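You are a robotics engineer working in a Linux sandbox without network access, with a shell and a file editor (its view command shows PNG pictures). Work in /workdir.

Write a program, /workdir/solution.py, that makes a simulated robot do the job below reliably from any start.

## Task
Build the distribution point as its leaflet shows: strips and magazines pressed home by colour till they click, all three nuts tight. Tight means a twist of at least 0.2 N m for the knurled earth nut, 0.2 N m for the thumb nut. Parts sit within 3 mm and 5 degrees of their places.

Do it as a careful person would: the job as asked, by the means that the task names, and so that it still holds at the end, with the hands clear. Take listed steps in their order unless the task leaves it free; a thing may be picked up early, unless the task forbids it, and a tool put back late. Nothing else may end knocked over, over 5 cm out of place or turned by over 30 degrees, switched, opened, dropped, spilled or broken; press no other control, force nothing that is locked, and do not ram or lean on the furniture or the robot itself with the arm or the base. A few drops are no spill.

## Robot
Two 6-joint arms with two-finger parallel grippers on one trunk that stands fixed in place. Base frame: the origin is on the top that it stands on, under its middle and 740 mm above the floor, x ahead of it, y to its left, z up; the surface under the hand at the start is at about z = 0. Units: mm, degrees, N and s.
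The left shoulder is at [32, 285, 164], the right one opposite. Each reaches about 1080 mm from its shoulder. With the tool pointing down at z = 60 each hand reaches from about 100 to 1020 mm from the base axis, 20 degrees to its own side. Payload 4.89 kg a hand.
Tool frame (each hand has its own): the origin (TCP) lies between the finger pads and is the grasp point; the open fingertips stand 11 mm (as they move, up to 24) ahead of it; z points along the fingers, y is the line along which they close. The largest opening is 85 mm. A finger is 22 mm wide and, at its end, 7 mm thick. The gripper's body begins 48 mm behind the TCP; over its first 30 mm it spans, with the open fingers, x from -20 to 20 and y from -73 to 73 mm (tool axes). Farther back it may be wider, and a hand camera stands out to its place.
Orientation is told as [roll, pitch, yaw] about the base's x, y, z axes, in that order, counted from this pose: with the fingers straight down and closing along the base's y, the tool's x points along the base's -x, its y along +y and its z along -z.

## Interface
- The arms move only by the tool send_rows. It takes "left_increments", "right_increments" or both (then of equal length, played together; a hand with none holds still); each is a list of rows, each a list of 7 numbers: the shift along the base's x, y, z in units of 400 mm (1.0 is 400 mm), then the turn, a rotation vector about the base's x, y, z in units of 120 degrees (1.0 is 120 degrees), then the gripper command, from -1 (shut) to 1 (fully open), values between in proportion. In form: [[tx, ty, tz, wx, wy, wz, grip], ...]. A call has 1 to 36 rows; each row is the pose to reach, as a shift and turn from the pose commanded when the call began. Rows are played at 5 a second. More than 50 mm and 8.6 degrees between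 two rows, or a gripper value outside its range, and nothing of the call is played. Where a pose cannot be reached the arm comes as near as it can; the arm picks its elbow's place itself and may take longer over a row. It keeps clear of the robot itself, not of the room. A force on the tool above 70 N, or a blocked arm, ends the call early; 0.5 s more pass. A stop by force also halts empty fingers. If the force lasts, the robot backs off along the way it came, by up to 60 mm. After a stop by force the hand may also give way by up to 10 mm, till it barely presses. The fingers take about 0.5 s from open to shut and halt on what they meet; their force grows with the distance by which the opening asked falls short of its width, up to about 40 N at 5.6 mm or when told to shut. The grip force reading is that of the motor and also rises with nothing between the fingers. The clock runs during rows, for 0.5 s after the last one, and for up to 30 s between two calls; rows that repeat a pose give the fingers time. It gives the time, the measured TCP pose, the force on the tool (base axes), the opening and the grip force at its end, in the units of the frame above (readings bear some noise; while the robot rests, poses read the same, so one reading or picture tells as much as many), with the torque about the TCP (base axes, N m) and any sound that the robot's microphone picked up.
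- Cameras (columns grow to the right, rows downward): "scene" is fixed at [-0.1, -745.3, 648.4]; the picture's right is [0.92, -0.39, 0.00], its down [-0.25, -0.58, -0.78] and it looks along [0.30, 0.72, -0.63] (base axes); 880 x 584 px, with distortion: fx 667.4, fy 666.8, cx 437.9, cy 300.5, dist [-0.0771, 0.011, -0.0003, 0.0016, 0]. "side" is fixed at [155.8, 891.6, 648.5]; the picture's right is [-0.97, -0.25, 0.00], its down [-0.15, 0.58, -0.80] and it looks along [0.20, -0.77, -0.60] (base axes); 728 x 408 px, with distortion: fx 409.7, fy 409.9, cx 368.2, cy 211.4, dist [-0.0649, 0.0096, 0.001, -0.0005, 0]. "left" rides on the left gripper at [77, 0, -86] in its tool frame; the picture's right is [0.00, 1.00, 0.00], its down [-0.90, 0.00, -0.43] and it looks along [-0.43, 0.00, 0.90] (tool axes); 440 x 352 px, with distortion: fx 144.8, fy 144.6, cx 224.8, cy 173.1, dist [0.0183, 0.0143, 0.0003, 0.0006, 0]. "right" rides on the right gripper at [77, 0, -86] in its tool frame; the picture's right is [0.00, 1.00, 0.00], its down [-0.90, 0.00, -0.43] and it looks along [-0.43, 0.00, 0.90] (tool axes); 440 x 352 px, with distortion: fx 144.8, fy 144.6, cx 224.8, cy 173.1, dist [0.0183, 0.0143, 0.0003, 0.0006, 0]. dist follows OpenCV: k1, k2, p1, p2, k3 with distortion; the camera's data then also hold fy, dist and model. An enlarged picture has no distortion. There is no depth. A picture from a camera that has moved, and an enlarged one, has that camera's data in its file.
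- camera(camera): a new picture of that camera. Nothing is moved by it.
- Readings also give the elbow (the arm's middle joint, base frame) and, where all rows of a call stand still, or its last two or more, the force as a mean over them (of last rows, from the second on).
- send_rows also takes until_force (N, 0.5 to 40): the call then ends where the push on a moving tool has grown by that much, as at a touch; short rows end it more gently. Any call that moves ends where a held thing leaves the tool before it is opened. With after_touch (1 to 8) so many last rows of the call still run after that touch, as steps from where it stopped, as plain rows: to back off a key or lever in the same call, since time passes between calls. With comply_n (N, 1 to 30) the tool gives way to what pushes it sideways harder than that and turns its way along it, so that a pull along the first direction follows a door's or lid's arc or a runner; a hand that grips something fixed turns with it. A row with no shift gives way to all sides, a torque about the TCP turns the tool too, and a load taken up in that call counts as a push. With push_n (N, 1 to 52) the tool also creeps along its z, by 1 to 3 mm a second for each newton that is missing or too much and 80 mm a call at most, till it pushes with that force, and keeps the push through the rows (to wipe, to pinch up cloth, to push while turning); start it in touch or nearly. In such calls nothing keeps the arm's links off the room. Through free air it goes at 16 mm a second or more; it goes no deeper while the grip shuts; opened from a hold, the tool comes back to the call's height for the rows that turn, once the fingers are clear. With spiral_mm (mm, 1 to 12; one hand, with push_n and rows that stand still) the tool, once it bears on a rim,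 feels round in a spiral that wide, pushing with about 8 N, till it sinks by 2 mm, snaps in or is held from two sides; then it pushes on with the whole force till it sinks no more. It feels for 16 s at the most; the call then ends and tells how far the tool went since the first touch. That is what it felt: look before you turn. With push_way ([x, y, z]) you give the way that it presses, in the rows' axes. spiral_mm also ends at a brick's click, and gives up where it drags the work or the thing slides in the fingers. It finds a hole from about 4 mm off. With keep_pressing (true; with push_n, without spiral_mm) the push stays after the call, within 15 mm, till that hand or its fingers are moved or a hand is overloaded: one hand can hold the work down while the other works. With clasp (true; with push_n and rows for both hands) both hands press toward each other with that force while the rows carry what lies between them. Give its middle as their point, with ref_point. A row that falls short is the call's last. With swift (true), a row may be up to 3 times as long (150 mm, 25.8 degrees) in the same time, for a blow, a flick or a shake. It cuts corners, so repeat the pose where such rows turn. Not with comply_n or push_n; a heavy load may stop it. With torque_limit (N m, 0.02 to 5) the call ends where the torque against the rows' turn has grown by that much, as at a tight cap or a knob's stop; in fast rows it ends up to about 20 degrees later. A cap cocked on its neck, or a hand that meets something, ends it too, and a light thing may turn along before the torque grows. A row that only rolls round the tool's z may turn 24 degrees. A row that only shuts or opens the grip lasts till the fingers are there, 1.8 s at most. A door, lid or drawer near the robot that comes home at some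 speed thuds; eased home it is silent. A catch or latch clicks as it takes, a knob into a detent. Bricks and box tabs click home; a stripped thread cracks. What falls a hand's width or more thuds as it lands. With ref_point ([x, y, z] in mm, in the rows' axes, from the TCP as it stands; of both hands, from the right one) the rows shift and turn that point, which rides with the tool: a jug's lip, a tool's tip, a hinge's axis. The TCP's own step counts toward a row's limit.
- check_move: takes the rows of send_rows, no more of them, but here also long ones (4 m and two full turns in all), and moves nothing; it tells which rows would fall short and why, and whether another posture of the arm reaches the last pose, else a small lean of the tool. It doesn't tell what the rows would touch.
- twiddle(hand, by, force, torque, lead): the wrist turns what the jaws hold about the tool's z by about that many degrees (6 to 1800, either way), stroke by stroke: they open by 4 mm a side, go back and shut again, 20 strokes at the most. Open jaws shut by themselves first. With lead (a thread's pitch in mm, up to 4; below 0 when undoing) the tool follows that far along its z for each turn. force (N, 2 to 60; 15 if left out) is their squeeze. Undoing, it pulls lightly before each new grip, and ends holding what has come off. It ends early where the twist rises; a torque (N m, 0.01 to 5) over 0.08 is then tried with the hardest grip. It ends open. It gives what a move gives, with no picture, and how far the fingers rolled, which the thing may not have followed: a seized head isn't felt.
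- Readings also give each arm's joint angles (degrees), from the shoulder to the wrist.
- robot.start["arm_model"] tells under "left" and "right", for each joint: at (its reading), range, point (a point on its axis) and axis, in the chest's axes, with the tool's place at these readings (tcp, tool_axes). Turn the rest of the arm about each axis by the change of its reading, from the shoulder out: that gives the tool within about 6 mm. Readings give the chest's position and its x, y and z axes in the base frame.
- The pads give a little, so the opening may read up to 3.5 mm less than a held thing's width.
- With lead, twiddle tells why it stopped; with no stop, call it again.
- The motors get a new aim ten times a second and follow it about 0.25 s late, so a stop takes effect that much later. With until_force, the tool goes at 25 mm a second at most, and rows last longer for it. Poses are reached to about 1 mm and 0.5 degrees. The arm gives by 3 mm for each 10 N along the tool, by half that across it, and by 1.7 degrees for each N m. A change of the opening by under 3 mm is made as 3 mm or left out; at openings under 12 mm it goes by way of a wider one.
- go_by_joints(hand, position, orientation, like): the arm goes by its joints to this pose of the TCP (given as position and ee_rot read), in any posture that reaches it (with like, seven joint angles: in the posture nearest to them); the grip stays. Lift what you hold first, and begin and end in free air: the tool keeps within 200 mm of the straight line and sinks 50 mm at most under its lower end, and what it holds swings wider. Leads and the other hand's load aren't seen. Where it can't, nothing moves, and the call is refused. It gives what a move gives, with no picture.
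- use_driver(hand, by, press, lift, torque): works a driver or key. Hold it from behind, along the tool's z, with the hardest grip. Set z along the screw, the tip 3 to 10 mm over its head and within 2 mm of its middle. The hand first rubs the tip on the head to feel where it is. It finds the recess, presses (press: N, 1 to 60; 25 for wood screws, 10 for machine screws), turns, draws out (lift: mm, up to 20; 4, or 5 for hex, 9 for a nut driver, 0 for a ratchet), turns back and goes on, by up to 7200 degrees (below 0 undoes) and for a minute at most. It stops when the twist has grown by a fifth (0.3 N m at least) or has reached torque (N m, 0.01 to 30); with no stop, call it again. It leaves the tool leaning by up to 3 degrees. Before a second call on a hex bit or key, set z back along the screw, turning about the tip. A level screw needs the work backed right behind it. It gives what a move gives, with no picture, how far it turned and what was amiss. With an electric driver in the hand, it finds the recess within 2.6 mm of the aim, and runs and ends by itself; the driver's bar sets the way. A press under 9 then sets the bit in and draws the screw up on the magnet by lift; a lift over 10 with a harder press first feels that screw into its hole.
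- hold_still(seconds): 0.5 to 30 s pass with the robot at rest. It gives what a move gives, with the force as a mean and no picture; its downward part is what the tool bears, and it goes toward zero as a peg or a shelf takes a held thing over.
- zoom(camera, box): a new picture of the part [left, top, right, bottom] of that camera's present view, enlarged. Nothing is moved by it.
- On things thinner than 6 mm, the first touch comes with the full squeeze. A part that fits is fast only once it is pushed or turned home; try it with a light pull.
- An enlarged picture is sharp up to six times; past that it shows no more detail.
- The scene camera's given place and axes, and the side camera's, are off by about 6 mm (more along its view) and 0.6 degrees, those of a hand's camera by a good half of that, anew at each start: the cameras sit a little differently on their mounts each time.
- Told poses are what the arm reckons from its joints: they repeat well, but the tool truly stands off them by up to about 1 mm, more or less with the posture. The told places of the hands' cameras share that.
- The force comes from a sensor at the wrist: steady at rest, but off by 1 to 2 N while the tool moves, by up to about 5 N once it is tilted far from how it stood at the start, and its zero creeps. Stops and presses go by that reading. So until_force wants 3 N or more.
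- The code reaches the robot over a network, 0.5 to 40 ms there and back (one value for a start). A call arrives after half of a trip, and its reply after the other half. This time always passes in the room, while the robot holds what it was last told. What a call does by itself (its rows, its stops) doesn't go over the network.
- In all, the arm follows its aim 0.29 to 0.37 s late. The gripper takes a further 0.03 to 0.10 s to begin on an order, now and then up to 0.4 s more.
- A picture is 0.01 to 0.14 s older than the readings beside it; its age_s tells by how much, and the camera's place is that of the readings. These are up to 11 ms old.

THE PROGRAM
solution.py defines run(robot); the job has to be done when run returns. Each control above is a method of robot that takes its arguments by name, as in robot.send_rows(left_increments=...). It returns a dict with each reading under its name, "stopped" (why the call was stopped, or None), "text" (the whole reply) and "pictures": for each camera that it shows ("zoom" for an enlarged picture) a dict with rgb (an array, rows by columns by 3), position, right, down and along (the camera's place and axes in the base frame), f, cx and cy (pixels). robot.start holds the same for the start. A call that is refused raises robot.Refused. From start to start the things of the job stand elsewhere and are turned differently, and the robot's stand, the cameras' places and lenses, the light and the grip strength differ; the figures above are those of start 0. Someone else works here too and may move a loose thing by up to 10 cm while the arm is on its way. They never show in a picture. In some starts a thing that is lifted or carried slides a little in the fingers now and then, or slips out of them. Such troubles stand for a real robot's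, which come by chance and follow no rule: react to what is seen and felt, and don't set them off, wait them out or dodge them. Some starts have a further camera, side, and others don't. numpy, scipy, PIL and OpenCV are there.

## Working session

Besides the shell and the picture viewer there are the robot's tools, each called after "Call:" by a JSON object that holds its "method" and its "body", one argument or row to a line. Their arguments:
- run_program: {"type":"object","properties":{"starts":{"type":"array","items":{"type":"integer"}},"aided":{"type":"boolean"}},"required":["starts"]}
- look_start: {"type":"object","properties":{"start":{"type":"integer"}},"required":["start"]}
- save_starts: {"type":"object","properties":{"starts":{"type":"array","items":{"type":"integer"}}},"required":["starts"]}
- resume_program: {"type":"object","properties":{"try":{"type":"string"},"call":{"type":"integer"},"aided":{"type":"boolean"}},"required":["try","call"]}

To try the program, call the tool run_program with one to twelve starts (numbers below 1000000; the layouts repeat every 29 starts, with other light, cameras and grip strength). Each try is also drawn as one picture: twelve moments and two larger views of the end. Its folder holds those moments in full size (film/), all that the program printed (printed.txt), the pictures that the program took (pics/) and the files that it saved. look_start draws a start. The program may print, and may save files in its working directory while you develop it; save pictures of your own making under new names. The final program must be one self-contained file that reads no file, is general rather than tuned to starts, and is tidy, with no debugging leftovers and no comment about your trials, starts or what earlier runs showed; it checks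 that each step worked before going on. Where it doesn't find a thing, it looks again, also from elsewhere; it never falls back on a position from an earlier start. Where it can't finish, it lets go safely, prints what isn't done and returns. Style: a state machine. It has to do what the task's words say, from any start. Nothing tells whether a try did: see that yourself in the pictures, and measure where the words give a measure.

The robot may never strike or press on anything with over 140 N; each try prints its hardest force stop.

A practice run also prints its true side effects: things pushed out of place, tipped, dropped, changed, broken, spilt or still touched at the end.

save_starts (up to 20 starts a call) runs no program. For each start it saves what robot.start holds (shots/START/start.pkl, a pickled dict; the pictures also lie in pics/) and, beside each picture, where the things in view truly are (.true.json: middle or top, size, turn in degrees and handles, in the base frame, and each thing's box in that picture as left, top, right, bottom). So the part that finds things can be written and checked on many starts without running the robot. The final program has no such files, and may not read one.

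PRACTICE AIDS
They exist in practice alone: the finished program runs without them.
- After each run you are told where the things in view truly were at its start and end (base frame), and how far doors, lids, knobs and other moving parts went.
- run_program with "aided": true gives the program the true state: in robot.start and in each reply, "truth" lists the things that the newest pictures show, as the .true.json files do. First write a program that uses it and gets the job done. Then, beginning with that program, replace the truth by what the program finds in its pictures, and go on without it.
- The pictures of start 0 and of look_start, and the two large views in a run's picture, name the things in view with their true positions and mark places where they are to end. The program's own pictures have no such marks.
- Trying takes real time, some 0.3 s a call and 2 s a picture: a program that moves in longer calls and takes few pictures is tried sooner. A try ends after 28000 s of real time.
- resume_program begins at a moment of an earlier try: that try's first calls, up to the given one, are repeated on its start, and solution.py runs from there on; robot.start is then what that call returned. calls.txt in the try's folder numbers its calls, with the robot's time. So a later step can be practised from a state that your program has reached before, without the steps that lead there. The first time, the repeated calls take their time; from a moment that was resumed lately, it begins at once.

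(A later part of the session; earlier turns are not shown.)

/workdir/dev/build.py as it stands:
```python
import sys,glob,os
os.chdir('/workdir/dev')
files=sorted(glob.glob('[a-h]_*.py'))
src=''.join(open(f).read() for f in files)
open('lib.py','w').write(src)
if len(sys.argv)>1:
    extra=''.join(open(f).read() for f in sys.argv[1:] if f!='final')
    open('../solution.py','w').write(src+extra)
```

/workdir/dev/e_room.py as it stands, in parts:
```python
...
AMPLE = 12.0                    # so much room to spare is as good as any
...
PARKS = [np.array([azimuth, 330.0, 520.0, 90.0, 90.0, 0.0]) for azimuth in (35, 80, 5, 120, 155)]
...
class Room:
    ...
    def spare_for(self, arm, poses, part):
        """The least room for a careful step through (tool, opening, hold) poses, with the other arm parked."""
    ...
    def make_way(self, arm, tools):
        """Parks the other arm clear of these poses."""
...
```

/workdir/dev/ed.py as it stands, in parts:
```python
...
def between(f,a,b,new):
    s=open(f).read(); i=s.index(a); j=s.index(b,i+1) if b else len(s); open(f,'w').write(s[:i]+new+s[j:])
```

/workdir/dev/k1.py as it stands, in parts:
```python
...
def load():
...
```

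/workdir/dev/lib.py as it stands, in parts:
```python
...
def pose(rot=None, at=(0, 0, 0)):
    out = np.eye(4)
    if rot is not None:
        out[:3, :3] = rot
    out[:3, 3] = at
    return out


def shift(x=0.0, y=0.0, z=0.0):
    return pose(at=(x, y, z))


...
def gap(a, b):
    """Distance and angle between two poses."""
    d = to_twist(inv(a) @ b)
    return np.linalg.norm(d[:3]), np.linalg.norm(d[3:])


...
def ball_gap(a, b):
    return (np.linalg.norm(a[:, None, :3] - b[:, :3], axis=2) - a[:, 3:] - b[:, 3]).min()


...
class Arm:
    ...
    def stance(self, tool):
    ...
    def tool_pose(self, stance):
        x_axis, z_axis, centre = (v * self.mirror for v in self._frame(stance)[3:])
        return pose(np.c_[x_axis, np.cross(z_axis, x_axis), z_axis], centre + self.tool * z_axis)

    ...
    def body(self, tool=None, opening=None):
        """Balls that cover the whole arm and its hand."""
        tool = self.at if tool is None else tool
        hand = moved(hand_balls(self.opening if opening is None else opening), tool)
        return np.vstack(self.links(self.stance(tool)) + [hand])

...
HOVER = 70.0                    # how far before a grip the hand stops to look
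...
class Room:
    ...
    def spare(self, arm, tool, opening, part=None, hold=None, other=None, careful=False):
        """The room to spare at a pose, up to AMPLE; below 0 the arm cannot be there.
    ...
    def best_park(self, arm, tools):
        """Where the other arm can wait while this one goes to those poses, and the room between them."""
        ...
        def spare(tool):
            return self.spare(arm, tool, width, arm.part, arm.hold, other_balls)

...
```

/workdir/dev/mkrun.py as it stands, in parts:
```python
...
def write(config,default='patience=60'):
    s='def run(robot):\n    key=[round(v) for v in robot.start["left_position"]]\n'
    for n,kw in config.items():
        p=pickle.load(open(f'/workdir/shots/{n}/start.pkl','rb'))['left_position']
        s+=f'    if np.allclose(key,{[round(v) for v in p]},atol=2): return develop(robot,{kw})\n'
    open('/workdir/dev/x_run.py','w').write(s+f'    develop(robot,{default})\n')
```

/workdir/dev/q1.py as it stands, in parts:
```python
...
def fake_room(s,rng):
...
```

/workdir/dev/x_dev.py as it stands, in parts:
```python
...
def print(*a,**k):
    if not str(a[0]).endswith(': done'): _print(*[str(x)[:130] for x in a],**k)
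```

```bash
cd /workdir/dev; cat f_eyes.py; cat q1.py
```

```text
# -------------------------------------------------------------------------------------------------- eyes

OVERVIEW = (89, 0, 361, 218)    # of a hand camera's picture: what lies under and ahead of the camera
FINGERS = (135, 150, 315, 294)
CONFIRMED = 0.55                # the score that a close look has to reach
# How a part may have moved in the fingers (not at all, out along them, freely): the doubt that this has to
# overcome, and the spread, reach and step of the search for it.
SLIDES = [(0.0, (0.5, 0.3, 0.15, 0.15, 0.3, 0.3), (0,) * 6, (0.6,) * 6),
          (0.04, (0.5, 0.3, 8, 0.2, 0.7, 0.3), (0, 0, 18, 0, 0, 0), (1,) * 6),
          (0.09, (8, 0.8, 8, 0.5, 8, 0.5), (15, 0, 15, 0, 12, 0), (1.5, 1, 1.5, 1, 3, 1))]


def pads_solid():
    """The edges that the open fingers show to their camera, in the tool frame."""
    half = FULL_OPENING / 2
    lines = np.array([((11, half + 6.3, -25.6), (11, half + 6.3, 4)), ((11, half + 1.27, -25.6), (11, half + 1.27, 4)),
                      ((11, half + 2, -26.6), (11, half + 6, -26.6)), ((-11.3, half, -21.6), (-11.3, half, 4)),
                      ((-4, half, 11), (4, half, 11)), ((10, half + 1.5, 8.57), (10, half + 5.5, 8.57))])
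    return Solid([(0, 1, 0, 1, -20, -19, "~")], lines=[*lines, *(lines * (1, -1, 1))])


def around(thing, at, margin):
    """The corners of a box that holds the thing with a margin."""
    return apply(at, thing.solid.corners + margin * np.sign(thing.solid.corners - thing.middle))


def rest_trials(thing, ground, rests, reach, doubt=0.0):
    """The searches for a thing that lies on the ground, about along its x, with one of those axes upward."""
    kind, trials = thing.kind, []
    for up in rests:
        swing = (0, 1) if kind is NUT and up[2] else (20, 10) if kind in (NUT, GROMMET) else (6, 3)
        yaws = range(0, 180 if kind is GROMMET else 360, 90 if kind is CASE else 45 if up[0] or kind is GROMMET else 360)
        trials += [(doubt + thing.doubt(up), ground @ turn(Z, yaw) @ thing.resting(up), ground, (30, 30, 0.3, 0.1, 0.1, 30),
                    (reach, reach, 0, 0, 0, swing[0]), (2.5, 2.5, 2.5, 1, 1, swing[1])) for yaw in yaws]
    return trials


def best_match(view, thing, solid, trials, tries=1, in_view=0.8):
    """The best (score, pose) of the searches that are given as (doubt, guess, frame, spread, reach, step).

    It counts against a pose if less than that share of the thing is in view, and for it if it explains more edges.
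    """
    matches = []
    for doubt, *search in trials:
        at, score = view.search(solid, *search, thing.halo, tries)
        score -= doubt + 0.3 * max(0.0, in_view - view.likeness(solid, at, thing.halo)[1])
        matches.append((score + 0.12 * math.log(1 + len(view.outline(solid, at, 0)[0])), score, at))
    return max(matches, key=lambda match: match[0])[1:]


class Eyes:
    """Finds and measures things with the hand cameras."""

    def __init__(self, robot, room):
        self.robot, self.room = robot, room

    def look(self, arm, box):
        picture = self.robot.zoom(camera=arm.side, box=[int(edge) for edge in box])["pictures"]["zoom"]
        arm.at = camera_pose(picture) @ inv(CAMERA)
        view = View(picture, arm.mount)
        view.blank_out(np.vstack([TRUNK, self.room.other(arm).body(), *arm.links(arm.stance(arm.at))[:2]]))
        return view

    def look_at(self, arm, points):
        """A view that is enlarged as far as it can be with the points in it."""
        local = apply(inv(arm.at @ CAMERA @ arm.mount), points)
        slopes = np.clip(local[:, :2] / np.maximum(local[:, 2:], 10), -2, 2)
        square, (k1, k2) = (slopes ** 2).sum(1, keepdims=True), arm.lens.get("dist", (0, 0))[:2]
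        pixels = slopes * (1 + k1 * square + k2 * square ** 2) * arm.lens["f"] + (arm.lens["cx"], arm.lens["cy"])
        size = np.array(arm.lens["rgb"].shape[1::-1])
        low, high = np.clip(pixels.min(0), 0, size), np.clip(pixels.max(0), 0, size)
        span = size * np.clip(((high - low + 6) / size).max(), 1 / 6, 1)
        corner = np.clip((low + high - span) / 2, 0, size - span)
        return self.look(arm, (*corner, *(corner + span)))

    def screen(self, view, target, at):
        """Tells the view what may stand before the target: the hands and the other things."""
        def extent(solid, where):
            pixels = view.project(apply(where, solid.corners))
            return pixels.min(0), pixels.max(0)

        arms, case = self.room.arms, self.room.case
        things = [*self.room.placed(), *((arm.part, arm.at @ arm.hold) for arm in arms if arm.part)]
        solids = [(thing.solid if thing.kind is COVER and target is case else thing.block, where) for thing, where in things
                  if thing is not target and not (thing.done and target is case)]
        solids += [(hand_solid(round(arm.opening)), arm.at) for arm in arms if np.linalg.norm(arm.at[:3, 3] - view.eye) < 300]
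        (low, high), margin = extent(target.solid, at), 20 * view.scale(at[:3, 3])
        view.screens = [(solid, where) for solid, where in solids
                        if (extent(solid, where)[0] < high + margin).all() and (extent(solid, where)[1] > low - margin).all()]

    def calibrate(self, arm):
        """Finds how the camera truly sits on the hand, from the open fingers in its picture."""
        view = self.look(arm, FINGERS)
        told = arm.at @ CAMERA
        pads, share = view.search(pads_solid(), arm.at, told, (4, 4, 6, 0.4, 0.4, 0.4), (7, 7, 12, 0, 0, 0), (1.5, 1, 1.5, 1, 1, 1))
        if share > CONFIRMED:
            arm.mount, arm.calibrated = inv(told) @ arm.at @ inv(pads) @ view.pose, True

    # finding

    def scan(self, arm, missing):
        """Maps the bare table under the camera, and looks there for the things that are not surely found."""
        room = self.room
        view = self.look(arm, OVERVIEW)
        view.blank_out(moved(hand_balls(round(arm.opening)), arm.at) + (0, 0, 0, 5))
        wood, covered = view.plan("wood", room.cells)
        room.note_bare(cv2.morphologyEx(((wood > 0.5) & covered).astype(np.uint8), cv2.MORPH_OPEN, np.ones((2, 2))))
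        for patch, shade in sorted({(thing.kind.patch, thing.colour) for thing in room.sought()}, reverse=True):
            for _, x, y, yaw in view.notice(shade, patch, 5):
                wanted = any((thing.kind.patch, thing.colour) == (patch, shade) for thing in room.sought())
                if wanted and room.may_hold(patch, x, y):
                    self.identify(arm, shade, patch, on_table(x, y, yaw))
        if missing.last_place is not None and missing.kind is not CASE:
            for _, x, y, yaw in view.notice(missing.colour, missing.kind.patch, 8):
                if missing.score < SURE and math.dist((x, y), missing.last_place) < STRAY:
                    self.rummage(arm, missing, on_table(x, y, yaw) @ shift(z=missing.kind.patch[2]))

    def look_at_patch(self, arm, patch, frame, margin):
        box = lattice((-1, 1), (-1, 1), (0, 1)).reshape(-1, 3) * (patch[0] / 2 + margin, patch[1] / 2 + margin, 2 * patch[2])
        return self.look_at(arm, apply(frame, box))

    def identify(self, arm, shade, patch, frame):
        """Takes a closer look at a patch on the table, and notes the thing of its shade that matches it best."""
        reach = 20 if patch == CASE.patch else 10
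        view = self.look_at_patch(arm, patch, frame, reach)
        view.screens = [(hand_solid(round(arm.opening)), arm.at)]
        things = sorted((thing for thing in self.room.things if thing.colour == shade), key=lambda thing: thing.last_place is not None)
        sightings = []
        for thing in {thing.kind: thing for thing in things}.values():
            rests = thing.kind.rests if thing.kind.snaps or thing.last_place is not None else thing.kind.rests[:1]
            sightings.append((*best_match(view, thing, thing.sketch, rest_trials(thing, frame, rests, reach)), thing))
        score, at, thing = max(sightings, key=lambda sighting: sighting[0])
        if score > LIKELY:
            self.room.note_sighting(thing, at, score)

    def rummage(self, arm, part, frame):
        """Takes a closer look at a patch, for a part that may have fallen on or against other things."""
        view = self.look_at_patch(arm, part.kind.patch, frame, 15)
        back = unit(view.eye - frame[:3, 3])
        level = pose(at=back * (50 - frame[2, 3]) / back[2]) @ frame
        across = unit(np.cross(back, frame[:3, 0]))
        facing = pose(np.c_[np.cross(across, back), across, back], level[:3, 3])
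        self.screen(view, part, level @ pose(at=-part.middle))
        small = part.kind in (NUT, GROMMET)
        reach = (7.5 if small else 15, 7.5, 44, 0, 0 if part.kind is NUT else 24, 0 if small else 6)
        trials = [(0.0, level @ turn(Z, yaw) @ turn(X, roll) @ pose(at=-part.middle), facing, (30, 30, 30, 15, 15, 15),
                   reach, (2.5, 2.5, 11, 1, 12, 6))
                  for yaw in range(0, 180, 30 if small else 180) for roll in range(0, 180 if part.kind is GROMMET else 360, 30)]
        score, at = best_match(view, part, part.sketch, trials)
        if score < 0.4 or self.room.shows_twin(part, view.eye, apply(at, part.middle)):
            return
        trials, swing = [], 8 if small else 2
        for roll in (0, 15, -15, 90, 180, 270):
            guess = self.room.landed(part, part.rolled(at, roll), view.eye)
            trials.append((0.07, guess, pose(facing[:3, :3], apply(guess, part.middle)), (10, 10, part.size[0] / 50, 10, 10, 10),
                           (3, 3, 0, 0, 8, swing), (1.5, 1.5, 1, 1, 8, swing)))
            if roll % 90 == 0 and apply(inv(self.room.ground(part, guess)) @ guess, part.rim[:, :3])[:, 2].min() < 8:
                trials.append((0.0, self.room.settled(part, guess), level_frame(part, guess), (10, 10, 0.3, 0.1, 0.1, 10),
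                               (4.5, 4.5, 0, 0, 0, swing), (1.5, 1.5, 1, 1, 1, swing)))
        score, at = best_match(view, part, part.sketch, trials, 2)
        if score > max(LIKELY - 0.08, part.score):
            part.pose, part.score = at, score

    # measuring

    def measure(self, view, thing, guess, frame, spread, reach, step):
        """The thing's pose near the guess, or None if the view doesn't show it there."""
        self.screen(view, thing, guess)
        at, score = view.search(thing.solid, guess, frame, spread, reach, step, thing.halo)
        return at if score > CONFIRMED else None

    def measure_lying(self, arm, thing, reach, faces=False):
        """Measures a thing where it should lie; it is lost if it isn't there.

        With faces, a thing that matches poorly or has been disturbed is tried on its other faces too.
        """
        room, view = self.room, self.look_at(arm, around(thing, thing.pose, reach))
        self.screen(view, thing, thing.pose)
        if view.likeness(thing.solid, thing.pose, thing.halo)[1] < 0.3:
            return
        flat = room.lies_flat(thing)
        swing = 0 if thing.kind is NUT and abs(thing.pose[2, 2]) > 0.9 else min(12.0, math.degrees(reach / thing.size[0]))
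        spread = (10, 10, min(0.5, thing.size[0] / 200), 0.2, 0.2, max(swing, 0.01)) if flat else (10, 10, 6, 5, 5, 5)
        trials = [(thing.doubt(thing.pose[2]) * faces, room.settled(thing, thing.pose) if flat else thing.pose, level_frame(thing, thing.pose),
                   spread, (reach, reach, 0 if flat else reach / 2, 0, 0, swing), (1.5, 1.5, 3, 1, 1, max(swing / 3, 0.1)))]
        score, at = best_match(view, thing, thing.solid, trials, 3, 0.3)
        disturbed = thing.last_place is not None
        if faces and (score < SURE or disturbed):
            trials += rest_trials(thing, room.ground(thing, thing.pose), thing.kind.rests, reach, 0.05 if disturbed else 0.12)
            score, at = best_match(view, thing, thing.solid, trials, 3, 0.3)
        if score < CONFIRMED:
            thing.lose(thing.pose)
            raise Trouble(f"the {thing.name} is not where it was")
        thing.pose, thing.score = at, 1.0

    def look_into_fingers(self, arm):
        view = self.look_at(arm, around(arm.part, arm.at @ arm.hold, 10))
        self.screen(view, arm.part, arm.at @ arm.hold)
        return view

    def learn_hold(self, arm):
        """Notes how the part looks that has just been gripped, to tell later whether it has slid."""
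        view, part = self.look_into_fingers(arm), arm.part
        at = view.fit(part.solid, arm.at @ arm.hold, arm.at, (1.5, 0.4, min(1.0, part.size[0] / 150), 0.3, 0.3, 0.3))[0]
        arm.hold, arm.looks = inv(arm.at) @ at, view.trace(part.solid, at)

    def measure_hold(self, arm):
        """Measures how the part sits in the fingers; a larger change has to fit the picture clearly better."""
        view = self.look_into_fingers(arm)
        guess, options = arm.at @ arm.hold, []
        for doubt, spread, reach, step in SLIDES:
            at, share = view.search(arm.looks, guess, arm.at, spread, reach, step)
            options.append((share - doubt, at))
            if share > 0.9 - doubt:
                break
        score, at = max(options, key=lambda option: option[0])
        if score < 0.42:
            at = self.measure(view, arm.part, guess, arm.at @ shift(z=12), (12, 0.8, 12, 0.5, 20, 0.5), (16, 0, 20, 0, 60, 0), (2, 2, 2, 1, 4, 1))
            if at is None:
                raise Trouble("it is not seen in the fingers")
            arm.looks = view.trace(arm.part.solid, at)
        arm.hold = inv(arm.at) @ at

    def measure_offered(self, arm):
        """The pose of the part that the other hand holds out to this one."""
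        giver = self.room.other(arm)
        part, guess = giver.part, giver.at @ giver.hold
        view = self.look_at(arm, around(part, guess, 8))
        at = self.measure(view, part, guess, guess @ pose(at=part.middle), (3, 3, 3, 1, 1, 1), (4.5, 4.5, 4.5, 0, 0, 0), (1.5,) * 6)
        if at is None:
            raise Trouble("it is not seen in the other hand")
        return at

    def measure_seat(self, arm):
        """Measures the case from close by, round the seat of the held part."""
        case = self.room.case
        seat = case.pose @ arm.part.seat
        view = self.look_at(arm, np.vstack([around(arm.part, arm.at @ arm.hold, 3), around(arm.part, seat, 14)]))
        self.screen(view, case, case.pose)
        at, share = view.fit(case.solid, case.pose, seat, (1, 1, 0.5, 0.1, 0.1, 0.3))
        if share < 0.4:
            raise Trouble("its seat is not where it was")
        case.pose = at

    def measure_seated(self, arm, part):
        """The pose of a part that should sit at its seat, or None; any other has to fit the picture clearly better."""
        seat = self.room.case.pose @ part.seat
        view, frame, half = self.look_at(arm, around(part, seat, 12)), level_frame(part, seat), part.kind.entry / 2
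        self.screen(view, part, seat)
        loose = (0.5, 0.5, 5, 0.1, 0.1, 0.1) if part.kind is NUT else (1, 1, 5, 1, part.size[0] / 40, 2)
        trials = [(0.0, seat, frame, (0.5, 0.5, 0.3, 0.2, 0.2, 0.2), (0,) * 6, (1,) * 6),
                  (0.06, shift(z=half + 1.5) @ seat, frame, loose, (1.5, 1.5, half, 0, 0, 0), (1.5,) * 6)]
        score, at = best_match(view, part, part.solid, trials, 3, 0.3)
        return at if score > CONFIRMED - (0.15 if part.tight else 0.06) else None
from dv import *
NAMES={'distribution case':'case','cable grommet':'grommet','earth bar':'bar','case cover':'cover','terminal strip':'strip','arrester magazine':'magazine','knurled earth nut':'earth nut','thumb nut':'thumb nut'}
class Fake:
    def __init__(s,st): s.start=st; s.rows=0
def fake_room(s,rng):
    R=Room(Fake(pickle.load(open(f'/workdir/shots/{s}/start.pkl','rb'))))
    for a in R.arms:
        a.refusal=lambda path:None
        def follow(path,opening=None,a=a):
            a.at=path[-1]; a.robot.rows+=len(path)+3.5
            if opening is not None: a.opening=opening
        a.follow=follow
    tr=truth(s); rng.shuffle(tr); bare=np.ones_like(R.bare); leaf=[t for t in tr if 'leaflet' in t['name']]
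    if not any('distribution' in t['name'] for t in leaf): leaf.append({'centre':[630,[t for t in tr if t['name']=='distribution case'][0]['centre'][1]],'size':[420,193]})
    bare[R.cells[...,0]>min(t['centre'][0] for t in leaf)+120]=0
    for t in leaf: bare[(R.cells[...,0]>t['centre'][0]-100)&(abs(R.cells[...,1]-t['centre'][1])<t['size'][0]/2+5)]=0
    R.note_bare(bare)
    for t in tr:
        k=NAMES.get(t['name'])
        th=next((x for x in R.things if k and x.name.endswith(k) and x.pose is None),None)
        if th: th.pose=on_table(*t['centre'][:2],t['yaw'])@th.resting(Z if t['tilt']<45 else Y*rng.choice([1,-1]))
    return R
if __name__=='__main__':
  for s in map(int,sys.argv[2:]):
    t0=time.time(); R=fake_room(s,np.random.default_rng(int(sys.argv[1])+s)); busy=R.arms[0]; log=[]
    for a in R.arms: a.at=shift(z=450-a.at[2,3])@a.at
    try:
        R.travel(R.arms[1],R.arms[1].tool_pose(PARKS[0]))
        for p in R.parts:
          if p.pose is None: log.append(p.name+' unseen'); continue
          if len(sys.argv[1])>1 and p.kind is not COVER: p.pose=on_table(*apply(p.pose,p.middle)[:2],heading(p.pose))@p.resting(p.kind.rests[-1 if sys.argv[1]=='10' else 1])
          if not R.is_roomy(p):
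            t1=time.time(); d=R.best_shift(); log.append(f'TIGHT {p.name} {d and (d[0].side,d[2].round())} {time.time()-t1:.0f}s')
            if d: R.case.pose=pose(at=0.85*d[2])@R.case.pose
          for again in range(5):
            w=R.best_pick(p,p.pose,busy,collections.Counter())
            if not w: log.append(f'{p.name} NOPICK {p.pose[:2,3].round()}'); p.pose=None; break
            a=w.arm; g=w.grip; T=p.pose@g; busy=a
            R.make_way(a,[T,T@shift(z=-HOVER)]); R.travel(a,T@shift(z=-HOVER),w.opening)
            a.part,a.hold=p,p.squared(inv(g)); a.opening=p.width(a.hold); p.pose=None; a.at=shift(z=lift_of(p))@T
            lean=math.degrees(math.acos(min(1,-T[2,2]))); note=a.side[0]+(f'L{lean:.0f}' if lean>1 else '')+('n' if w.opening-a.opening<12 else '')
            while p.kind.snaps and not p.can_go_in(a.hold):
                Mt=R.meetings(a)
                if not Mt: note+=' NOMEET'; break
                m,given,g=Mt[0]; b=R.other(a); R.make_way(a,[given]); R.travel(a,given); T=given@a.hold@g
                R.travel(b,T@shift(z=-HOVER),40); b.at=T; b.part,b.hold,b.opening=p,inv(g),p.width(inv(g)); a.part=a.hold=None; a.opening=48; a.at=given@shift(z=-HOVER)
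                a=busy=b; note+=f'>{m:.0f}'
            S=R.seat_options(a,p,a.hold) if p.can_go_in(a.hold) else []
            if S:
                T=R.case.pose@p.seat@turn(Z,S[0][1])@inv(a.hold); H=R.hover_over(a,T,p,a.hold)[0]
                R.make_way(a,[T,H]); R.travel(a,H); p.seated=p.done=True; a.part=a.hold=None; log.append(note+f'/{S[0][0]:.0f}'); break
            T=R.best_spot(a,0)@inv(a.hold); H=shift(z=lift_of(p))@T; R.make_way(a,[T,H]); R.travel(a,H); p.pose=R.settled(p,T@a.hold); a.part=a.hold=None; log.append(note+'v')
    except Trouble as e:
        log.append(f'TROUBLE {p.name} {e}')
        import traceback; print([(f.name,f.lineno) for f in traceback.extract_tb(e.__traceback__)],[(a.stance(a.at).round(),a.at[:3,3].round()) for a in R.arms]); pickle.dump((s,[a.at for a in R.arms],R.case.pose,e.__traceback__.tb_frame.f_locals['T']),open('/tmp/t.pkl','wb'))
    print(s,'cpu',round(time.time()-t0),'s',round(R.arms[0].robot.rows/5),' '.join(log),flush=True)
```

```bash
cd /workdir/dev; python3 build.py; cat x_dev.py x_run.py mkrun.py; time python3 q1.py 0 20
```

```text
# ---- development wrapper (not part of the final program)
import pickle, time, os, traceback, sys
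class Logged:
    def __init__(s,robot): s._r=robot; s.start=robot.start; s.Refused=robot.Refused; s._f=open('log.txt','w'); s._n=0; s.t=0
    def note(s,txt): s._f.write('## '+txt+'\n'); s._f.flush()
    def __getattr__(s,name):
        def call(**kw):
            t=time.time(); s._n+=1
            try: r=getattr(s._r,name)(**kw)
            except s.Refused as e: s.note(f'REFUSED {s._n} {name} {e}'); raise
            s.t=r.get('time_s',s.t)
            if name=='zoom': return r
            args={k:(f"{len(v)}r {np.round(np.array(v[-1])*([400]*3+[120]*3+[1]),1).tolist()}" if k.endswith('increments') else v) for k,v in kw.items()}
            side='left' if ('left_increments' in kw or kw.get('hand')=='left') else 'right'
            other='right' if side=='left' else 'left'
            lines=[l for l in r['text'].split('\n') if not l.startswith(('chest',other+'_',side+'_elbow',side+' joints allow'))]
            s._f.write(f"#{s._n} {side[0].upper()} {name} {args} -> "+'; '.join(lines).replace(side+'_','')[:900]+'\n'); s._f.flush()
            return r
        return call
def f1(v): return '['+' '.join('%.1f'%x for x in v)+']'
def overlay(view,solid,at,name,text,guess=None):
    im=np.ascontiguousarray(view.rgb[:,:,::-1])
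    if at is not None:
        P,_=view.outline(solid,at,0)
        for u in view.project(P): cv2.circle(im,(int(u[0]*16),int(u[1]*16)),10,(255,0,255),-1,cv2.LINE_AA,4)
    cv2.putText(im,text,(2,12),0,0.42,(0,255,255),1,cv2.LINE_AA)
    cv2.imwrite(f'ov/{name}.jpg',im,[1,88])
def develop(robot,patience=None,stop_after=None,drops=None,skip=(),force_drag=(),drag_only=(),along=None,limit=1e9):
    global PATIENCE,best_match
    if patience: PATIENCE=patience
    os.makedirs('ov',exist_ok=True); log=Logged(robot); job=Job(log); depth=[0]; k=[0]; tries={}
    def name_of(solid):
        for t in job.room.things:
            if solid is t.solid: return t.name
            if solid is t.sketch: return t.name+'~'
        return next((a.part.name+'*' for a in job.room.arms if a.part and a.looks is solid),'pads')
    dump=open('fits.pkl','wb')
    def record(view,solid,caller,kind,start,frame,args,at,q,t,shade):
        name=name_of(solid); tw=to_twist(inv(frame)@at@inv(start)@frame); k[0]+=1
        like,shown=view.likeness(solid,at,shade) if shade else (0,0)
        log.note(f'  see {log._n}_{k[0]} {caller} {name} q={q:.2f} like={like:.2f}/{shown:.1f} d={f1(tw)} at={f1(at[:3,3])} yaw={heading(at):.1f} up={f1(at[2,:3])} px={view.scale(at[:3,3]):.1f} cpu={time.process_time()-t:.1f}')
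        overlay(view,solid,at,f'{log._n:04d}_{k[0]}',f'{k[0]} #{log._n} {caller} {name} {q:.2f}')
        pickle.dump(dict(n=log._n,k=k[0],caller=caller,kind=kind,name=name,start=start,frame=frame,args=args,at=at,q=q,cam=view.pose,f=view.f,centre=view.centre,
            rgb=cv2.imencode('.png',view.rgb)[1],free=cv2.imencode('.png',view.free)[1],screens=[(s.all_low,s.all_high,p) for s,p in view.screens],tool=job.arm.at,side=job.arm.side,
            done=[p.name for p in job.room.parts if p.done and p.seated]),dump); dump.flush()
    def wrapv(kind):
        f=getattr(View,kind)
        def g(view,solid,start,frame,*a,**kw):
            depth[0]+=1; t=time.process_time()
            try: at,q=f(view,solid,start,frame,*a,**kw)
            finally: depth[0]-=1
            if depth[0]==0:
                caller=sys._getframe(1).f_code.co_name
                if caller=='measure': caller=sys._getframe(2).f_code.co_name
                if name_of(solid)[-1]=='*':
                    best=tries.setdefault(log._n,[]); best.append(q)
                    if len(best)>1 and q<max(best[:-1])+0.03: return at,q
                record(view,solid,caller,kind,start,frame,a,at,q,t,a[3] if kind=='search' and len(a)>3 else None)
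            return at,q
        setattr(View,kind,g)
    wrapv('search'); wrapv('fit'); bm=best_match
    def best_match(view,thing,solid,trials,*a):
        depth[0]+=1; t=time.process_time()
        try: q,at=bm(view,thing,solid,trials,*a)
        finally: depth[0]-=1
        caller=sys._getframe(1).f_code.co_name
        if caller!='identify' or q>0.55 or thing.last_place is not None and thing.pose is None: record(view,solid,caller,'match',trials[0][1],trials[0][2],(trials,*a),at,q,t,thing.halo)
        return q,at
    dice=np.random.default_rng(int(abs(robot.start['left_position'][0]*1000+robot.start['right_position'][1]*10))); dropped=set()
    for p in job.room.parts: p.done=p.name in skip
    def drop():
        arm,part,room=job.arm,job.part,job.room; dropped.add(part.name); mode=drops(part,dice)
        if not mode: return
        for _ in range(200):
            if mode=='case':
                spot=(job.case.pose@part.seat)[:2,3]*0.5+job.case.pose[:2,3]*0.5+dice.uniform(-55,55,2)*(0.5 if part.kind is COVER else 1)
                tool=on_table(*spot,dice.uniform(0,360))@shift(z=POST_TOP+24)@inv(arm.hold)
            else:
                tool=shift(*dice.uniform(-120,120,2),dice.uniform(30,70))@pose(at=arm.at[:3,3])@turn(Z,dice.uniform(0,360))@turn((X,Y)[dice.integers(2) if not part.kind.snaps and part.kind is not BAR else 0],dice.uniform(50,85))@TOOL_DOWN
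                if np.linalg.norm((tool-job.case.pose)[:2,3])<190 or tool[0,3]>470: continue
            if room.spare(arm,tool,60,part,arm.hold)>2 and room.best_park(arm,[tool])[1]>2:
                room.make_way(arm,[tool]); room.travel(arm,tool); arm.set_fingers(70); arm.send([arm.at]*3); arm.set_fingers(0); raise Trouble('TEST DROP '+mode)
    began=[None,0]; dragged=set(); visit=job.visit
    job.visit=lambda *a:None if log.t-began[1]>limit else visit(*a)
    if along:
        grips=Thing.grips
        def some(t,up):
            if t.name not in along or up[2]<=0: return grips(t,up)
            return [(0,t.grip(np.array(up),yaw,s*along[t.name])) for yaw in (0,180) for s in (1,-1)]
        Thing.grips=some
    def wraps(name):
        f=getattr(job,name)
        def g():
            a=job.arm; hold=f' hold={f1(to_twist(a.hold@job.way.grip))}' if a.part and job.way and job.way.arm is a else f' HOLD={f1(to_twist(a.hold))}' if a.part else ''
            log.note(f'STATE {name} {job.part.name} {a.side} t={log.t:.0f} call={log._n} way={job.way and (job.way.number,round(job.way.opening))}{hold}')
            if stop_after and name=='choose' and job.room.parts[stop_after-1].done: return job.finish
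            if began[0] is not job.part: began[:]=job.part,log.t
            if log.t-began[1]>limit and name in('approach','find','drag'): return job.give_up
            if name=='approach' and job.part.name in (*force_drag,*drag_only) and job.part.name not in dragged: dragged.add(job.part.name); return job.drag
            if name=='approach' and job.part.name in drag_only and job.setbacks['all']: job.part.done=True; return job.choose
            try:
                if drops and name in('carry','hand_over') and job.part.name not in dropped: drop()
                r=f()
            except (Trouble,robot.Refused) as e: log.note(f'TROUBLE in {name}: {e}'); print(f'[t={log.t:.0f} call={log._n} {name}]',end=' '); raise
            if name in('press','tighten'): log.note(f'  height {job.height():.2f}')
            if name=='find': log.note('FOUND '+'; '.join(f'{t.name} {f1(apply(t.pose,t.middle))} {t.score:.2f}' for t in job.room.things if t.pose is not None and (t is job.part or log.t<100 or t is job.case))+' MISSING '+str([t.name for t in job.room.sought() if t.pose is None]))
            if (drops or force_drag) and name=='give_up': job.part.done=True; job.arm.part=None; return job.choose
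            return r
        setattr(job,name,g)
    for name in 'begin choose find approach drag shift_case grip hand_over put_down let_go carry line_up press tighten release check recover give_up finish'.split(): wraps(name)
    sink=job.sink
    def sink2(force):
        r=sink(force); log.note(f'  sink {force} -> height {job.height():.2f} side {f1((job.arm.at-job.seat_pose())[:2,3])} {"SNAP" if "snap" in r else ""}'); return r
    job.sink=sink2
    try: job.run()
    except Exception: traceback.print_exc(file=sys.stdout)
    print('end t',log.t,'calls',log._n)
_print=print
def print(*a,**k):
    if not str(a[0]).endswith(': done'): _print(*[str(x)[:130] for x in a],**k)
def run(robot):
    key=[round(v) for v in robot.start["left_position"]]
    develop(robot,patience=60)
# mkrun.py : writes x_run.py from CONFIG {start: 'kwargs'}
import pickle
def write(config,default='patience=60'):
    s='def run(robot):\n    key=[round(v) for v in robot.start["left_position"]]\n'
    for n,kw in config.items():
        p=pickle.load(open(f'/workdir/shots/{n}/start.pkl','rb'))['left_position']
        s+=f'    if np.allclose(key,{[round(v) for v in p]},atol=2): return develop(robot,{kw})\n'
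    open('/workdir/dev/x_run.py','w').write(s+f'    develop(robot,{default})\n')
[('<module>', 39), ('travel', 1208)] [(array([  5., 330., 520.,  90.,  90.,  -0.]), array([ 401., -315.,  442.])), (array([-70., 844., 225.,  90.,  90.,  -4.]), array([ 226., -419.,  147.]))]
20 cpu 28 s 76 rL30/1 lL12n/11 TIGHT first grommet ('right', array([ 22., -21.,   0.])) 18s rv l/11 TROUBLE second grommet no free way was found for the left arm
real	0m28.297s
user	0m25.334s
sys	0m2.997s
```

```bash
cd /workdir/dev; sed -n 39p q1.py; cat > q7.py <<'E'
from q1 import *
s,ats,case,T=pickle.load(open('/tmp/t.pkl','rb'))
R=fake_room(s,np.random.default_rng(s))
for a,at in zip(R.arms,ats): a.at=at
R.case.pose=case
print([(t.name,t.pose[:2,3].round().tolist()) for t in R.things if t.pose is not None])
print(T.round(1), R.arms[1].stance(T).round())
a=R.arms[1]
for T2 in (a.at,T,T@shift(z=-HOVER)):
    print(R.spare(a,T2,40,None,None,R.arms[0].body()),R.spare(a,T2,40), R.best_park(a,[T2])[1], R.best_park(a,[T2])[0][:3,3].round())
E
python3 q7.py
```

```text
            R.make_way(a,[T,T@shift(z=-HOVER)]); R.travel(a,T@shift(z=-HOVER),w.opening)
[('case', [296.0, -331.0]), ('earth bar', [505.0, -771.0]), ('earth nut', [498.0, -393.0]), ('first grommet', [324.0, -760.0]), ('second grommet', [494.0, -353.0]), ('green strip', [315.0, -555.0]), ('orange strip', [175.0, -525.0]), ('blue strip', [410.0, -532.0]), ('green magazine', [179.0, -641.0]), ('orange magazine', [314.0, -698.0]), ('blue magazine', [415.0, -741.0]), ('cover', [245.0, -1.0]), ('first thumb nut', [479.0, -197.0]), ('second thumb nut', [434.0, -379.0])]
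[[  -1.     0.2    0.   494. ]
 [   0.2    1.     0.  -353. ]
 [   0.     0.    -1.    27.5]
 [   0.     0.     0.     1. ]] [-52. 876. 105.  90.  90.  39.]
12.0 12.0 12.0 [ 401. -315.  442.]
-9.768977013903964 -9.768977013903964 12.0 [ 401. -315.  442.]
12.0 12.0 12.0 [ 401. -315.  442.]
```

```bash
cd /workdir/dev; cat > e5.py <<'E'
from ed import *
between('e_room.py','    def best_park(self, arm, tools):','    def spare_for(','''    def best_park(self, arm, tools, passes=()):
        """Where the other arm can wait while this one goes to those poses, and the room between them.

        If it can be, it also waits clear of the poses that this one passes.
        """
        def rooms_from(poses):
            balls = np.vstack([arm.body(tool, 40) for tool in poses])
            return np.array([min(AMPLE, ball_gap(balls, other.body(park, 50)) - 18) for park in parks])

        other = self.other(arm)
        parks = [other.tool_pose(park) for park in PARKS]
        rooms = rooms_from(tools)
        bonus = 5 * np.array([gap(park, other.at)[0] < 20 for park in parks]) + 15 * (rooms_from(passes) > 0 if passes else 0)
        best = np.argmax(rooms + bonus * (rooms > 4))
        return parks[best], rooms[best]

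''')
between('e_room.py','    def make_way(self, arm, tools):','        if gap(other.at, park)[0] > 20:','''    def make_way(self, arm, tools):
        """Parks the other arm clear of these poses and of the way to them."""
        stances = np.linspace(arm.stance(arm.at), arm.stance(tools[0]), 6)
        passes = [arm.tool_pose(np.r_[s[:2], max(s[2], 250), s[3:]]) for s in stances]
        other, park = self.other(arm), self.best_park(arm, tools, passes)[0]
''')
E
cat ed.py; python3 e5.py; python3 build.py; grep -n "def best_park" -A20 e_room.py; grep -n "def make_way" -A14 e_room.py; (python3 q1.py 0 20 16 19 > /tmp/qa.txt 2>&1 &) ; python3 q1.py 0 1 4 6; sleep 20; cat /tmp/qa.txt
```

```text
def sub(f,a,b,n=1):
    s=open(f).read(); assert s.count(a)>=1,(f,a); assert n!=1 or s.count(a)==1,(f,a,s.count(a)); open(f,'w').write(s.replace(a,b))
def between(f,a,b,new):
    s=open(f).read(); i=s.index(a); j=s.index(b,i+1) if b else len(s); open(f,'w').write(s[:i]+new+s[j:])
169:    def best_park(self, arm, tools, passes=()):
170-        """Where the other arm can wait while this one goes to those poses, and the room between them.
171-
172-        If it can be, it also waits clear of the poses that this one passes.
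173-        """
174-        def rooms_from(poses):
175-            balls = np.vstack([arm.body(tool, 40) for tool in poses])
176-            return np.array([min(AMPLE, ball_gap(balls, other.body(park, 50)) - 18) for park in parks])
177-
178-        other = self.other(arm)
179-        parks = [other.tool_pose(park) for park in PARKS]
180-        rooms = rooms_from(tools)
181-        bonus = 5 * np.array([gap(park, other.at)[0] < 20 for park in parks]) + 15 * (rooms_from(passes) > 0 if passes else 0)
182-        best = np.argmax(rooms + bonus * (rooms > 4))
183-        return parks[best], rooms[best]
184-
185-    def spare_for(self, arm, poses, part):
186-        """The least room for a careful step through (tool, opening, hold) poses, with the other arm parked."""
187-        least = AMPLE
188-        for tool, opening, hold in poses:
189-            least = min(least, self.spare(arm, tool, opening, part, hold, careful=True))
259:    def make_way(self, arm, tools):
260-        """Parks the other arm clear of these poses and of the way to them."""
261-        stances = np.linspace(arm.stance(arm.at), arm.stance(tools[0]), 6)
262-        passes = [arm.tool_pose(np.r_[s[:2], max(s[2], 250), s[3:]]) for s in stances]
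263-        other, park = self.other(arm), self.best_park(arm, tools, passes)[0]
264-        if gap(other.at, park)[0] > 20:
265-            try:
266-                self.travel(other, park)
267-            except Trouble:
268-                self.travel(arm, arm.tool_pose(PARKS[0]))
269-                self.travel(other, park)
270-
271-    def vantages(self, spot, height, wanted_yaw):
272-        """(arm, tool) for the poses from which a camera looks straight down on the spot, the best first."""
273-        options = []
1 cpu 10 s 122 r/11 r/12 r/11 r/12 l>12/11 r/12 r/12 r>12/5 l/6 r/6 r/11 r/12 r/12
4 cpu 9 s 140 l/11 l/11 l/11 r/12 r>12/11 l>12/11 r/12 r>12/5 l/5 l/5 l/11 l/11 l/12
6 cpu 9 s 112 rL12/11 r/12 r/12 r/12 r/12 r/12 l/12 l/5 rL15>12/5 l/5 l/11 l/11 l/12
20 cpu 32 s 205 rL30/1 lL12n/11 TIGHT first grommet ('right', array([ 22., -21.,   0.])) 16s rv l/11 l/12 rL15/4 rL30>12/12 r/12 rL15/6 r/5 r>12/6 l/11 l/11 r/10
```

```bash
cd /workdir/dev; cat /tmp/qa.txt; python3 -c "import mkrun;mkrun.write({})"; python3 build.py x_dev.py x_run.py; tail -4 ../solution.py
```

```text
20 cpu 32 s 205 rL30/1 lL12n/11 TIGHT first grommet ('right', array([ 22., -21.,   0.])) 16s rv l/11 l/12 rL15/4 rL30>12/12 r/12 rL15/6 r/5 r>12/6 l/11 l/11 r/10
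    if not str(a[0]).endswith(': done'): _print(*[str(x)[:130] for x in a],**k)
def run(robot):
    key=[round(v) for v in robot.start["left_position"]]
    develop(robot,patience=60)
```

Call:
{"method": "run_program", "body": {
  "starts": [49,45,48,33]
}}

```text
start 49: the program ran to its end; ended at 919 s after 402 calls; force stops 3, the hardest at 70 N; side effects: none; picture: runs/025_start49/film.png
truly, at the start (base frame, mm): distribution case middle [278.0, -313.0, 49.0], turned -74.0 degrees; cable grommet middle [494.0, -353.0, 10.0], turned -13.0 degrees; cable grommet middle [324.0, -760.0, 10.0], turned 78.0 degrees; earth bar middle [505.0, -771.0, 6.0], turned 93.0 degrees; case cover middle [245.0, -1.0, 38.0], turned -177.0 degrees; terminal strip middle [410.0, -532.0, 16.0], turned -80.0 degrees; arrester magazine middle [314.0, -698.0, 14.0], turned 1.0 degrees; terminal strip middle [181.0, -540.0, 10.0], turned -159.0 degrees; arrester magazine middle [179.0, -641.0, 14.0], turned -5.0 degrees; terminal strip middle [315.0, -555.0, 16.0], turned -76.0 degrees; arrester magazine middle [429.0, -742.0, 11.0], turned -94.0 degrees; knurled earth nut middle [498.0, -393.0, 8.0], turned -5.0 degrees; thumb nut middle [479.0, -197.0, 8.0], turned 173.0 degrees; thumb nut middle [434.0, -379.0, 8.0], turned 74.0 degrees; white kit box lid flap middle [150.0, -1011.0, 1.0], turned to 0.0 degrees (shut 90.0, open 0.0); scrap tray middle [385.0, 185.0, 13.0], turned -93.0 degrees
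truly, at the end (base frame, mm): distribution case middle [280.0, -313.0, 49.0], turned -75.0 degrees; cable grommet middle [421.0, 0.0, 10.0], turned -135.0 degrees; cable grommet middle [324.0, -760.0, 10.0], turned 78.0 degrees; earth bar middle [222.0, -329.0, 28.0], turned 105.0 degrees; case cover middle [245.0, -1.0, 38.0], turned -177.0 degrees; terminal strip middle [410.0, -532.0, 16.0], turned -80.0 degrees; arrester magazine middle [314.0, -698.0, 14.0], turned 1.0 degrees; terminal strip middle [181.0, -540.0, 10.0], turned -159.0 degrees; arrester magazine middle [179.0, -641.0, 14.0], turned -5.0 degrees; terminal strip middle [315.0, -555.0, 16.0], turned -76.0 degrees; arrester magazine middle [429.0, -742.0, 11.0], turned -94.0 degrees; knurled earth nut middle [222.0, -329.0, 42.0], turned 37.0 degrees; thumb nut middle [479.0, -197.0, 8.0], turned 173.0 degrees; thumb nut middle [434.0, -379.0, 8.0], turned 74.0 degrees; knurled cover nut middle [299.0, 425.0, 70.0], turned -90.0 degrees; coil cover middle [299.0, 425.0, 38.0], turned -90.0 degrees
truly, parts that move: white kit box lid flap turns from 90 (shut) to 0 (open) degrees: 0 at the start, 0 to 0 on the way, 0 at the end
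[t=365 call=199 shift_case] first grommet: the case is not where it was
[t=408 call=223 shift_case] first grommet: the case is not where it was
[t=444 call=242 shift_case] first grommet: the case is not where it was
not done: first grommet, second grommet, green strip, orange strip, blue strip, green magazine, orange magazine, blue magazine, cover, first
end t 918.8 calls 402

start 45: the program ran to its end; ended at 1499 s after 757 calls; force stops 0; side effects: none; picture: runs/025_start45/film.png
truly, at the start (base frame, mm): distribution case middle [306.0, -429.0, 49.0], turned -88.0 degrees; cable grommet middle [373.0, -777.0, 10.0], turned -178.0 degrees; cable grommet middle [489.0, -568.0, 10.0], turned -153.0 degrees; earth bar middle [559.0, -758.0, 6.0], turned -42.0 degrees; case cover middle [230.0, -152.0, 38.0], turned -121.0 degrees; terminal strip middle [401.0, -641.0, 10.0], turned -133.0 degrees; arrester magazine middle [216.0, -820.0, 14.0], turned -18.0 degrees; terminal strip middle [183.0, -596.0, 16.0], turned -89.0 degrees; arrester magazine middle [273.0, -746.0, 14.0], turned -13.0 degrees; terminal strip middle [298.0, -631.0, 10.0], turned 94.0 degrees; arrester magazine middle [266.0, -932.0, 11.0], turned -113.0 degrees; knurled earth nut middle [472.0, -517.0, 8.0], turned 58.0 degrees; thumb nut middle [486.0, -297.0, 8.0], turned -128.0 degrees; thumb nut middle [482.0, -370.0, 8.0], turned 47.0 degrees; scrap tray middle [385.0, 85.0, 13.0], turned -93.0 degrees; white kit box lid flap middle [150.0, -1111.0, 1.0], turned to 0.0 degrees (shut 90.0, open 0.0)
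truly, at the end (base frame, mm): distribution case middle [310.0, -475.0, 49.0], turned -92.0 degrees; cable grommet middle [221.0, -407.0, 22.0], turned 88.0 degrees; cable grommet middle [216.0, -536.0, 22.0], turned -93.0 degrees; earth bar middle [251.0, -473.0, 28.0], turned -92.0 degrees; case cover middle [311.0, -476.0, 70.0], turned 88.0 degrees; terminal strip middle [374.0, -477.0, 38.0], turned -92.0 degrees; arrester magazine middle [374.0, -477.0, 57.0], turned 88.0 degrees; terminal strip middle [336.0, -476.0, 38.0], turned -92.0 degrees; arrester magazine middle [336.0, -476.0, 57.0], turned 88.0 degrees; terminal strip middle [298.0, -474.0, 38.0], turned 88.0 degrees; arrester magazine middle [298.0, -474.0, 57.0], turned -92.0 degrees; knurled earth nut middle [250.0, -472.0, 42.0], turned 85.0 degrees; thumb nut middle [314.0, -388.0, 94.0], turned -164.0 degrees; thumb nut middle [307.0, -562.0, 94.0], turned 124.0 degrees; distribution point leaflet middle [629.0, -458.0, 133.0], turned -91.0 degrees; knurled cover nut middle [299.0, 325.0, 70.0], turned -90.0 degrees
truly, parts that move: white kit box lid flap turns from 90 (shut) to 0 (open) degrees: 0 at the start, 0 to 0 on the way, 0 at the end; white kit box right lid wing turns from 90 (shut) to 0 (open) degrees: 0 at the start, 0 to 0 on the way, 0 at the end
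[t=102 call=134 carry] earth bar: the right arm would come too near the robot
end t 1499.1 calls 757

start 48: the program ran to its end; ended at 1283 s after 661 calls; force stops 13, the hardest at 108 N; side effects: none; picture: runs/025_start48/film.png
truly, at the start (base frame, mm): distribution case middle [287.0, -236.0, 49.0], turned -82.0 degrees; cable grommet middle [476.0, -408.0, 10.0], turned -160.0 degrees; cable grommet middle [474.0, -496.0, 10.0], turned -133.0 degrees; earth bar middle [582.0, -487.0, 6.0], turned -16.0 degrees; case cover middle [295.0, 69.0, 38.0], turned -71.0 degrees; terminal strip middle [419.0, -468.0, 16.0], turned -88.0 degrees; arrester magazine middle [176.0, -621.0, 11.0], turned -178.0 degrees; terminal strip middle [211.0, -469.0, 10.0], turned 65.0 degrees; arrester magazine middle [332.0, -558.0, 14.0], turned 27.0 degrees; terminal strip middle [293.0, -438.0, 16.0], turned -94.0 degrees; arrester magazine middle [347.0, -672.0, 11.0], turned 16.0 degrees; knurled earth nut middle [467.0, -334.0, 8.0], turned 65.0 degrees; thumb nut middle [443.0, -198.0, 8.0], turned 104.0 degrees; thumb nut middle [430.0, -256.0, 8.0], turned 104.0 degrees; distribution point leaflet middle [613.0, -153.0, 133.0], turned -85.0 degrees
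truly, at the end (base frame, mm): distribution case middle [286.0, -238.0, 49.0], turned -80.0 degrees; cable grommet middle [206.0, -317.0, 22.0], turned 100.0 degrees; cable grommet middle [184.0, -189.0, 22.0], turned 100.0 degrees; earth bar middle [227.0, -248.0, 28.0], turned -80.0 degrees; case cover middle [300.0, -48.0, 62.0], turned 26.0 degrees; terminal strip middle [349.0, -227.0, 38.0], turned -80.0 degrees; arrester magazine middle [349.0, -227.0, 57.0], turned 100.0 degrees; terminal strip middle [311.0, -233.0, 38.0], turned -80.0 degrees; arrester magazine middle [311.0, -233.0, 57.0], turned 100.0 degrees; terminal strip middle [274.0, -240.0, 38.0], turned -80.0 degrees; arrester magazine middle [274.0, -240.0, 57.0], turned 100.0 degrees; knurled earth nut middle [227.0, -248.0, 42.0], turned -144.0 degrees; thumb nut middle [443.0, -198.0, 8.0], turned 104.0 degrees; thumb nut middle [430.0, -256.0, 8.0], turned 104.0 degrees; knurled cover nut middle [299.0, 525.0, 70.0], turned -90.0 degrees; coil cover middle [299.0, 525.0, 38.0], turned -90.0 degrees
truly, parts that move: white kit box lid flap turns from 90 (shut) to 0 (open) degrees: 0 at the start, 0 to 0 on the way, 0 at the end; white kit box right lid wing turns from 90 (shut) to 0 (open) degrees: 0 at the start, 0 to 0 on the way, 0 at the end; white kit box lid turns from 90 (shut) to 0 (open) degrees: 0 at the start, 0 to 0 on the way, 0 at the end
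ll=205 press] second grommet: it did not go home, and is -6.6 mm over its seat
[t=490 call=265 approach] orange strip: the left arm would come too near the robot
[t=606 call=354 grip] green magazine: the right arm did not get through: stopped in row 5 (right hand): the held thing left the tool; the commanded pose
[t=825 call=507 carry] cover: the left arm did not get through: it fell short
[t=835 call=510 carry] cover: the left arm did not get through: it fell short
[t=840 call=513 carry] cover: the left arm did not get through: stopped in row 13 (left hand): the held thing left the tool; the commanded pose is now th
[t=1161 call=607 approach] cover: the right arm did not get through: stopped in row 15 (right hand): the force on the tool passed its limit at 70 N (the read
[t=1169 call=611 approach] cover: the right arm did not get through: stopped in row 22 (right hand): the force on the tool passed its limit at 70 N (the read
[t=1179 call=615 approach] cover: the right arm did not get through: stopped in row 30 (right hand): the force on the tool passed its limit at 71 N (the read
[t=1187 call=619 approach] cover: the right arm did not get through: it fell short
[t=1192 call=623 approach] cover: the right arm did not get through: stopped in row 8 (right hand): the force on the tool passed its limit at 77 N (the readi
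[t=1200 call=627 approach] cover: the right arm did not get through: stopped in row 24 (right hand): the force on the tool passed its limit at 70 N (the read
[t=1215 call=632 drag] cover: the right arm did not get through: stopped in row 19 (right hand): the force on the tool passed its limit at 70 N (the read
[t=1227 call=636 drag] cover: the right arm did not get through: stopped in row 30 (right hand): the force on the tool passed its limit at 70 N (the read
[t=1240 call=641 drag] cover: the right arm did not get through: stopped in row 3 (right hand): the force on the tool passed its limit at 77 N (the readi
[t=1252 call=645 drag] cover: the right arm did not get through: stopped in row 25 (right hand): the force on the tool passed its limit at 70 N (the read
[t=1260 call=649 drag] cover: the right arm did not get through: stopped in row 7 (right hand): the force on the tool passed its limit at 77 N (the readi
[t=1268 call=653 drag] cover: the right arm did not get through: it fell short
[t=1276 call=657 drag] cover: the right arm did not get through: it fell short
not done: cover, first thumb nut, second thumb nut
end t 1283.0 calls 661

start 33: the program ran to its end; ended at 1262 s after 618 calls; force stops 0; side effects: none; picture: runs/025_start33/film.png
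truly, at the start (base frame, mm): distribution case middle [319.0, 78.0, 49.0], turned -94.0 degrees; cable grommet middle [355.0, -147.0, 10.0], turned -11.0 degrees; cable grommet middle [455.0, -250.0, 10.0], turned -153.0 degrees; earth bar middle [178.0, -295.0, 6.0], turned -147.0 degrees; case cover middle [359.0, 358.0, 38.0], turned -117.0 degrees; terminal strip middle [416.0, -132.0, 16.0], turned -75.0 degrees; arrester magazine middle [301.0, -299.0, 14.0], turned 6.0 degrees; terminal strip middle [119.0, -62.0, 10.0], turned 91.0 degrees; arrester magazine middle [317.0, -235.0, 14.0], turned 7.0 degrees; terminal strip middle [229.0, -111.0, 10.0], turned 21.0 degrees; arrester magazine middle [418.0, -394.0, 11.0], turned -80.0 degrees; knurled earth nut middle [477.0, -75.0, 8.0], turned 62.0 degrees; thumb nut middle [473.0, 148.0, 8.0], turned -105.0 degrees; thumb nut middle [491.0, -2.0, 8.0], turned -83.0 degrees; distribution point leaflet middle [629.0, 64.0, 133.0], turned -91.0 degrees
truly, at the end (base frame, mm): distribution case middle [316.0, 79.0, 49.0], turned -93.0 degrees; cable grommet middle [228.0, 148.0, 22.0], turned 87.0 degrees; cable grommet middle [221.0, 18.0, 22.0], turned -92.0 degrees; earth bar middle [256.0, 81.0, 28.0], turned -93.0 degrees; case cover middle [316.0, 79.0, 70.0], turned -93.0 degrees; terminal strip middle [380.0, 75.0, 38.0], turned -93.0 degrees; arrester magazine middle [380.0, 75.0, 57.0], turned 87.0 degrees; terminal strip middle [342.0, 77.0, 38.0], turned 87.0 degrees; arrester magazine middle [342.0, 77.0, 57.0], turned 87.0 degrees; terminal strip middle [304.0, 79.0, 38.0], turned 87.0 degrees; arrester magazine middle [304.0, 79.0, 57.0], turned 87.0 degrees; knurled earth nut middle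 [256.0, 82.0, 42.0], turned 134.0 degrees; thumb nut middle [312.0, -8.0, 94.0], turned 177.0 degrees; thumb nut middle [321.0, 166.0, 94.0], turned -115.0 degrees; scrap tray middle [385.0, 585.0, 13.0], turned -93.0 degrees
truly, parts that move: white kit box left lid wing turns from 90 (shut) to 0 (open) degrees: 0 at the start, 0 to 0 on the way, 0 at the end; white kit box lid flap turns from 90 (shut) to 0 (open) degrees: 0 at the start, 0 to 0 on the way, 0 at the end; white kit box lid turns from 90 (shut) to 0 (open) degrees: 0 at the start, 0 to 0 on the way, 0 at the end; white kit box right lid wing turns from 90 (shut) to 0 (open) degrees: 0 at the start, 0 to 0 on the way, 0 at the end
[t=328 call=167 press] first grommet: it did not go home, and is 2.0 mm over its seat
[t=354 call=189 press] first grommet: it did not go home, and is 3.6 mm over its seat
[t=391 call=208 press] first grommet: it did not go home, and is 3.3 mm over its seat
end t 1262.5 calls 618
```

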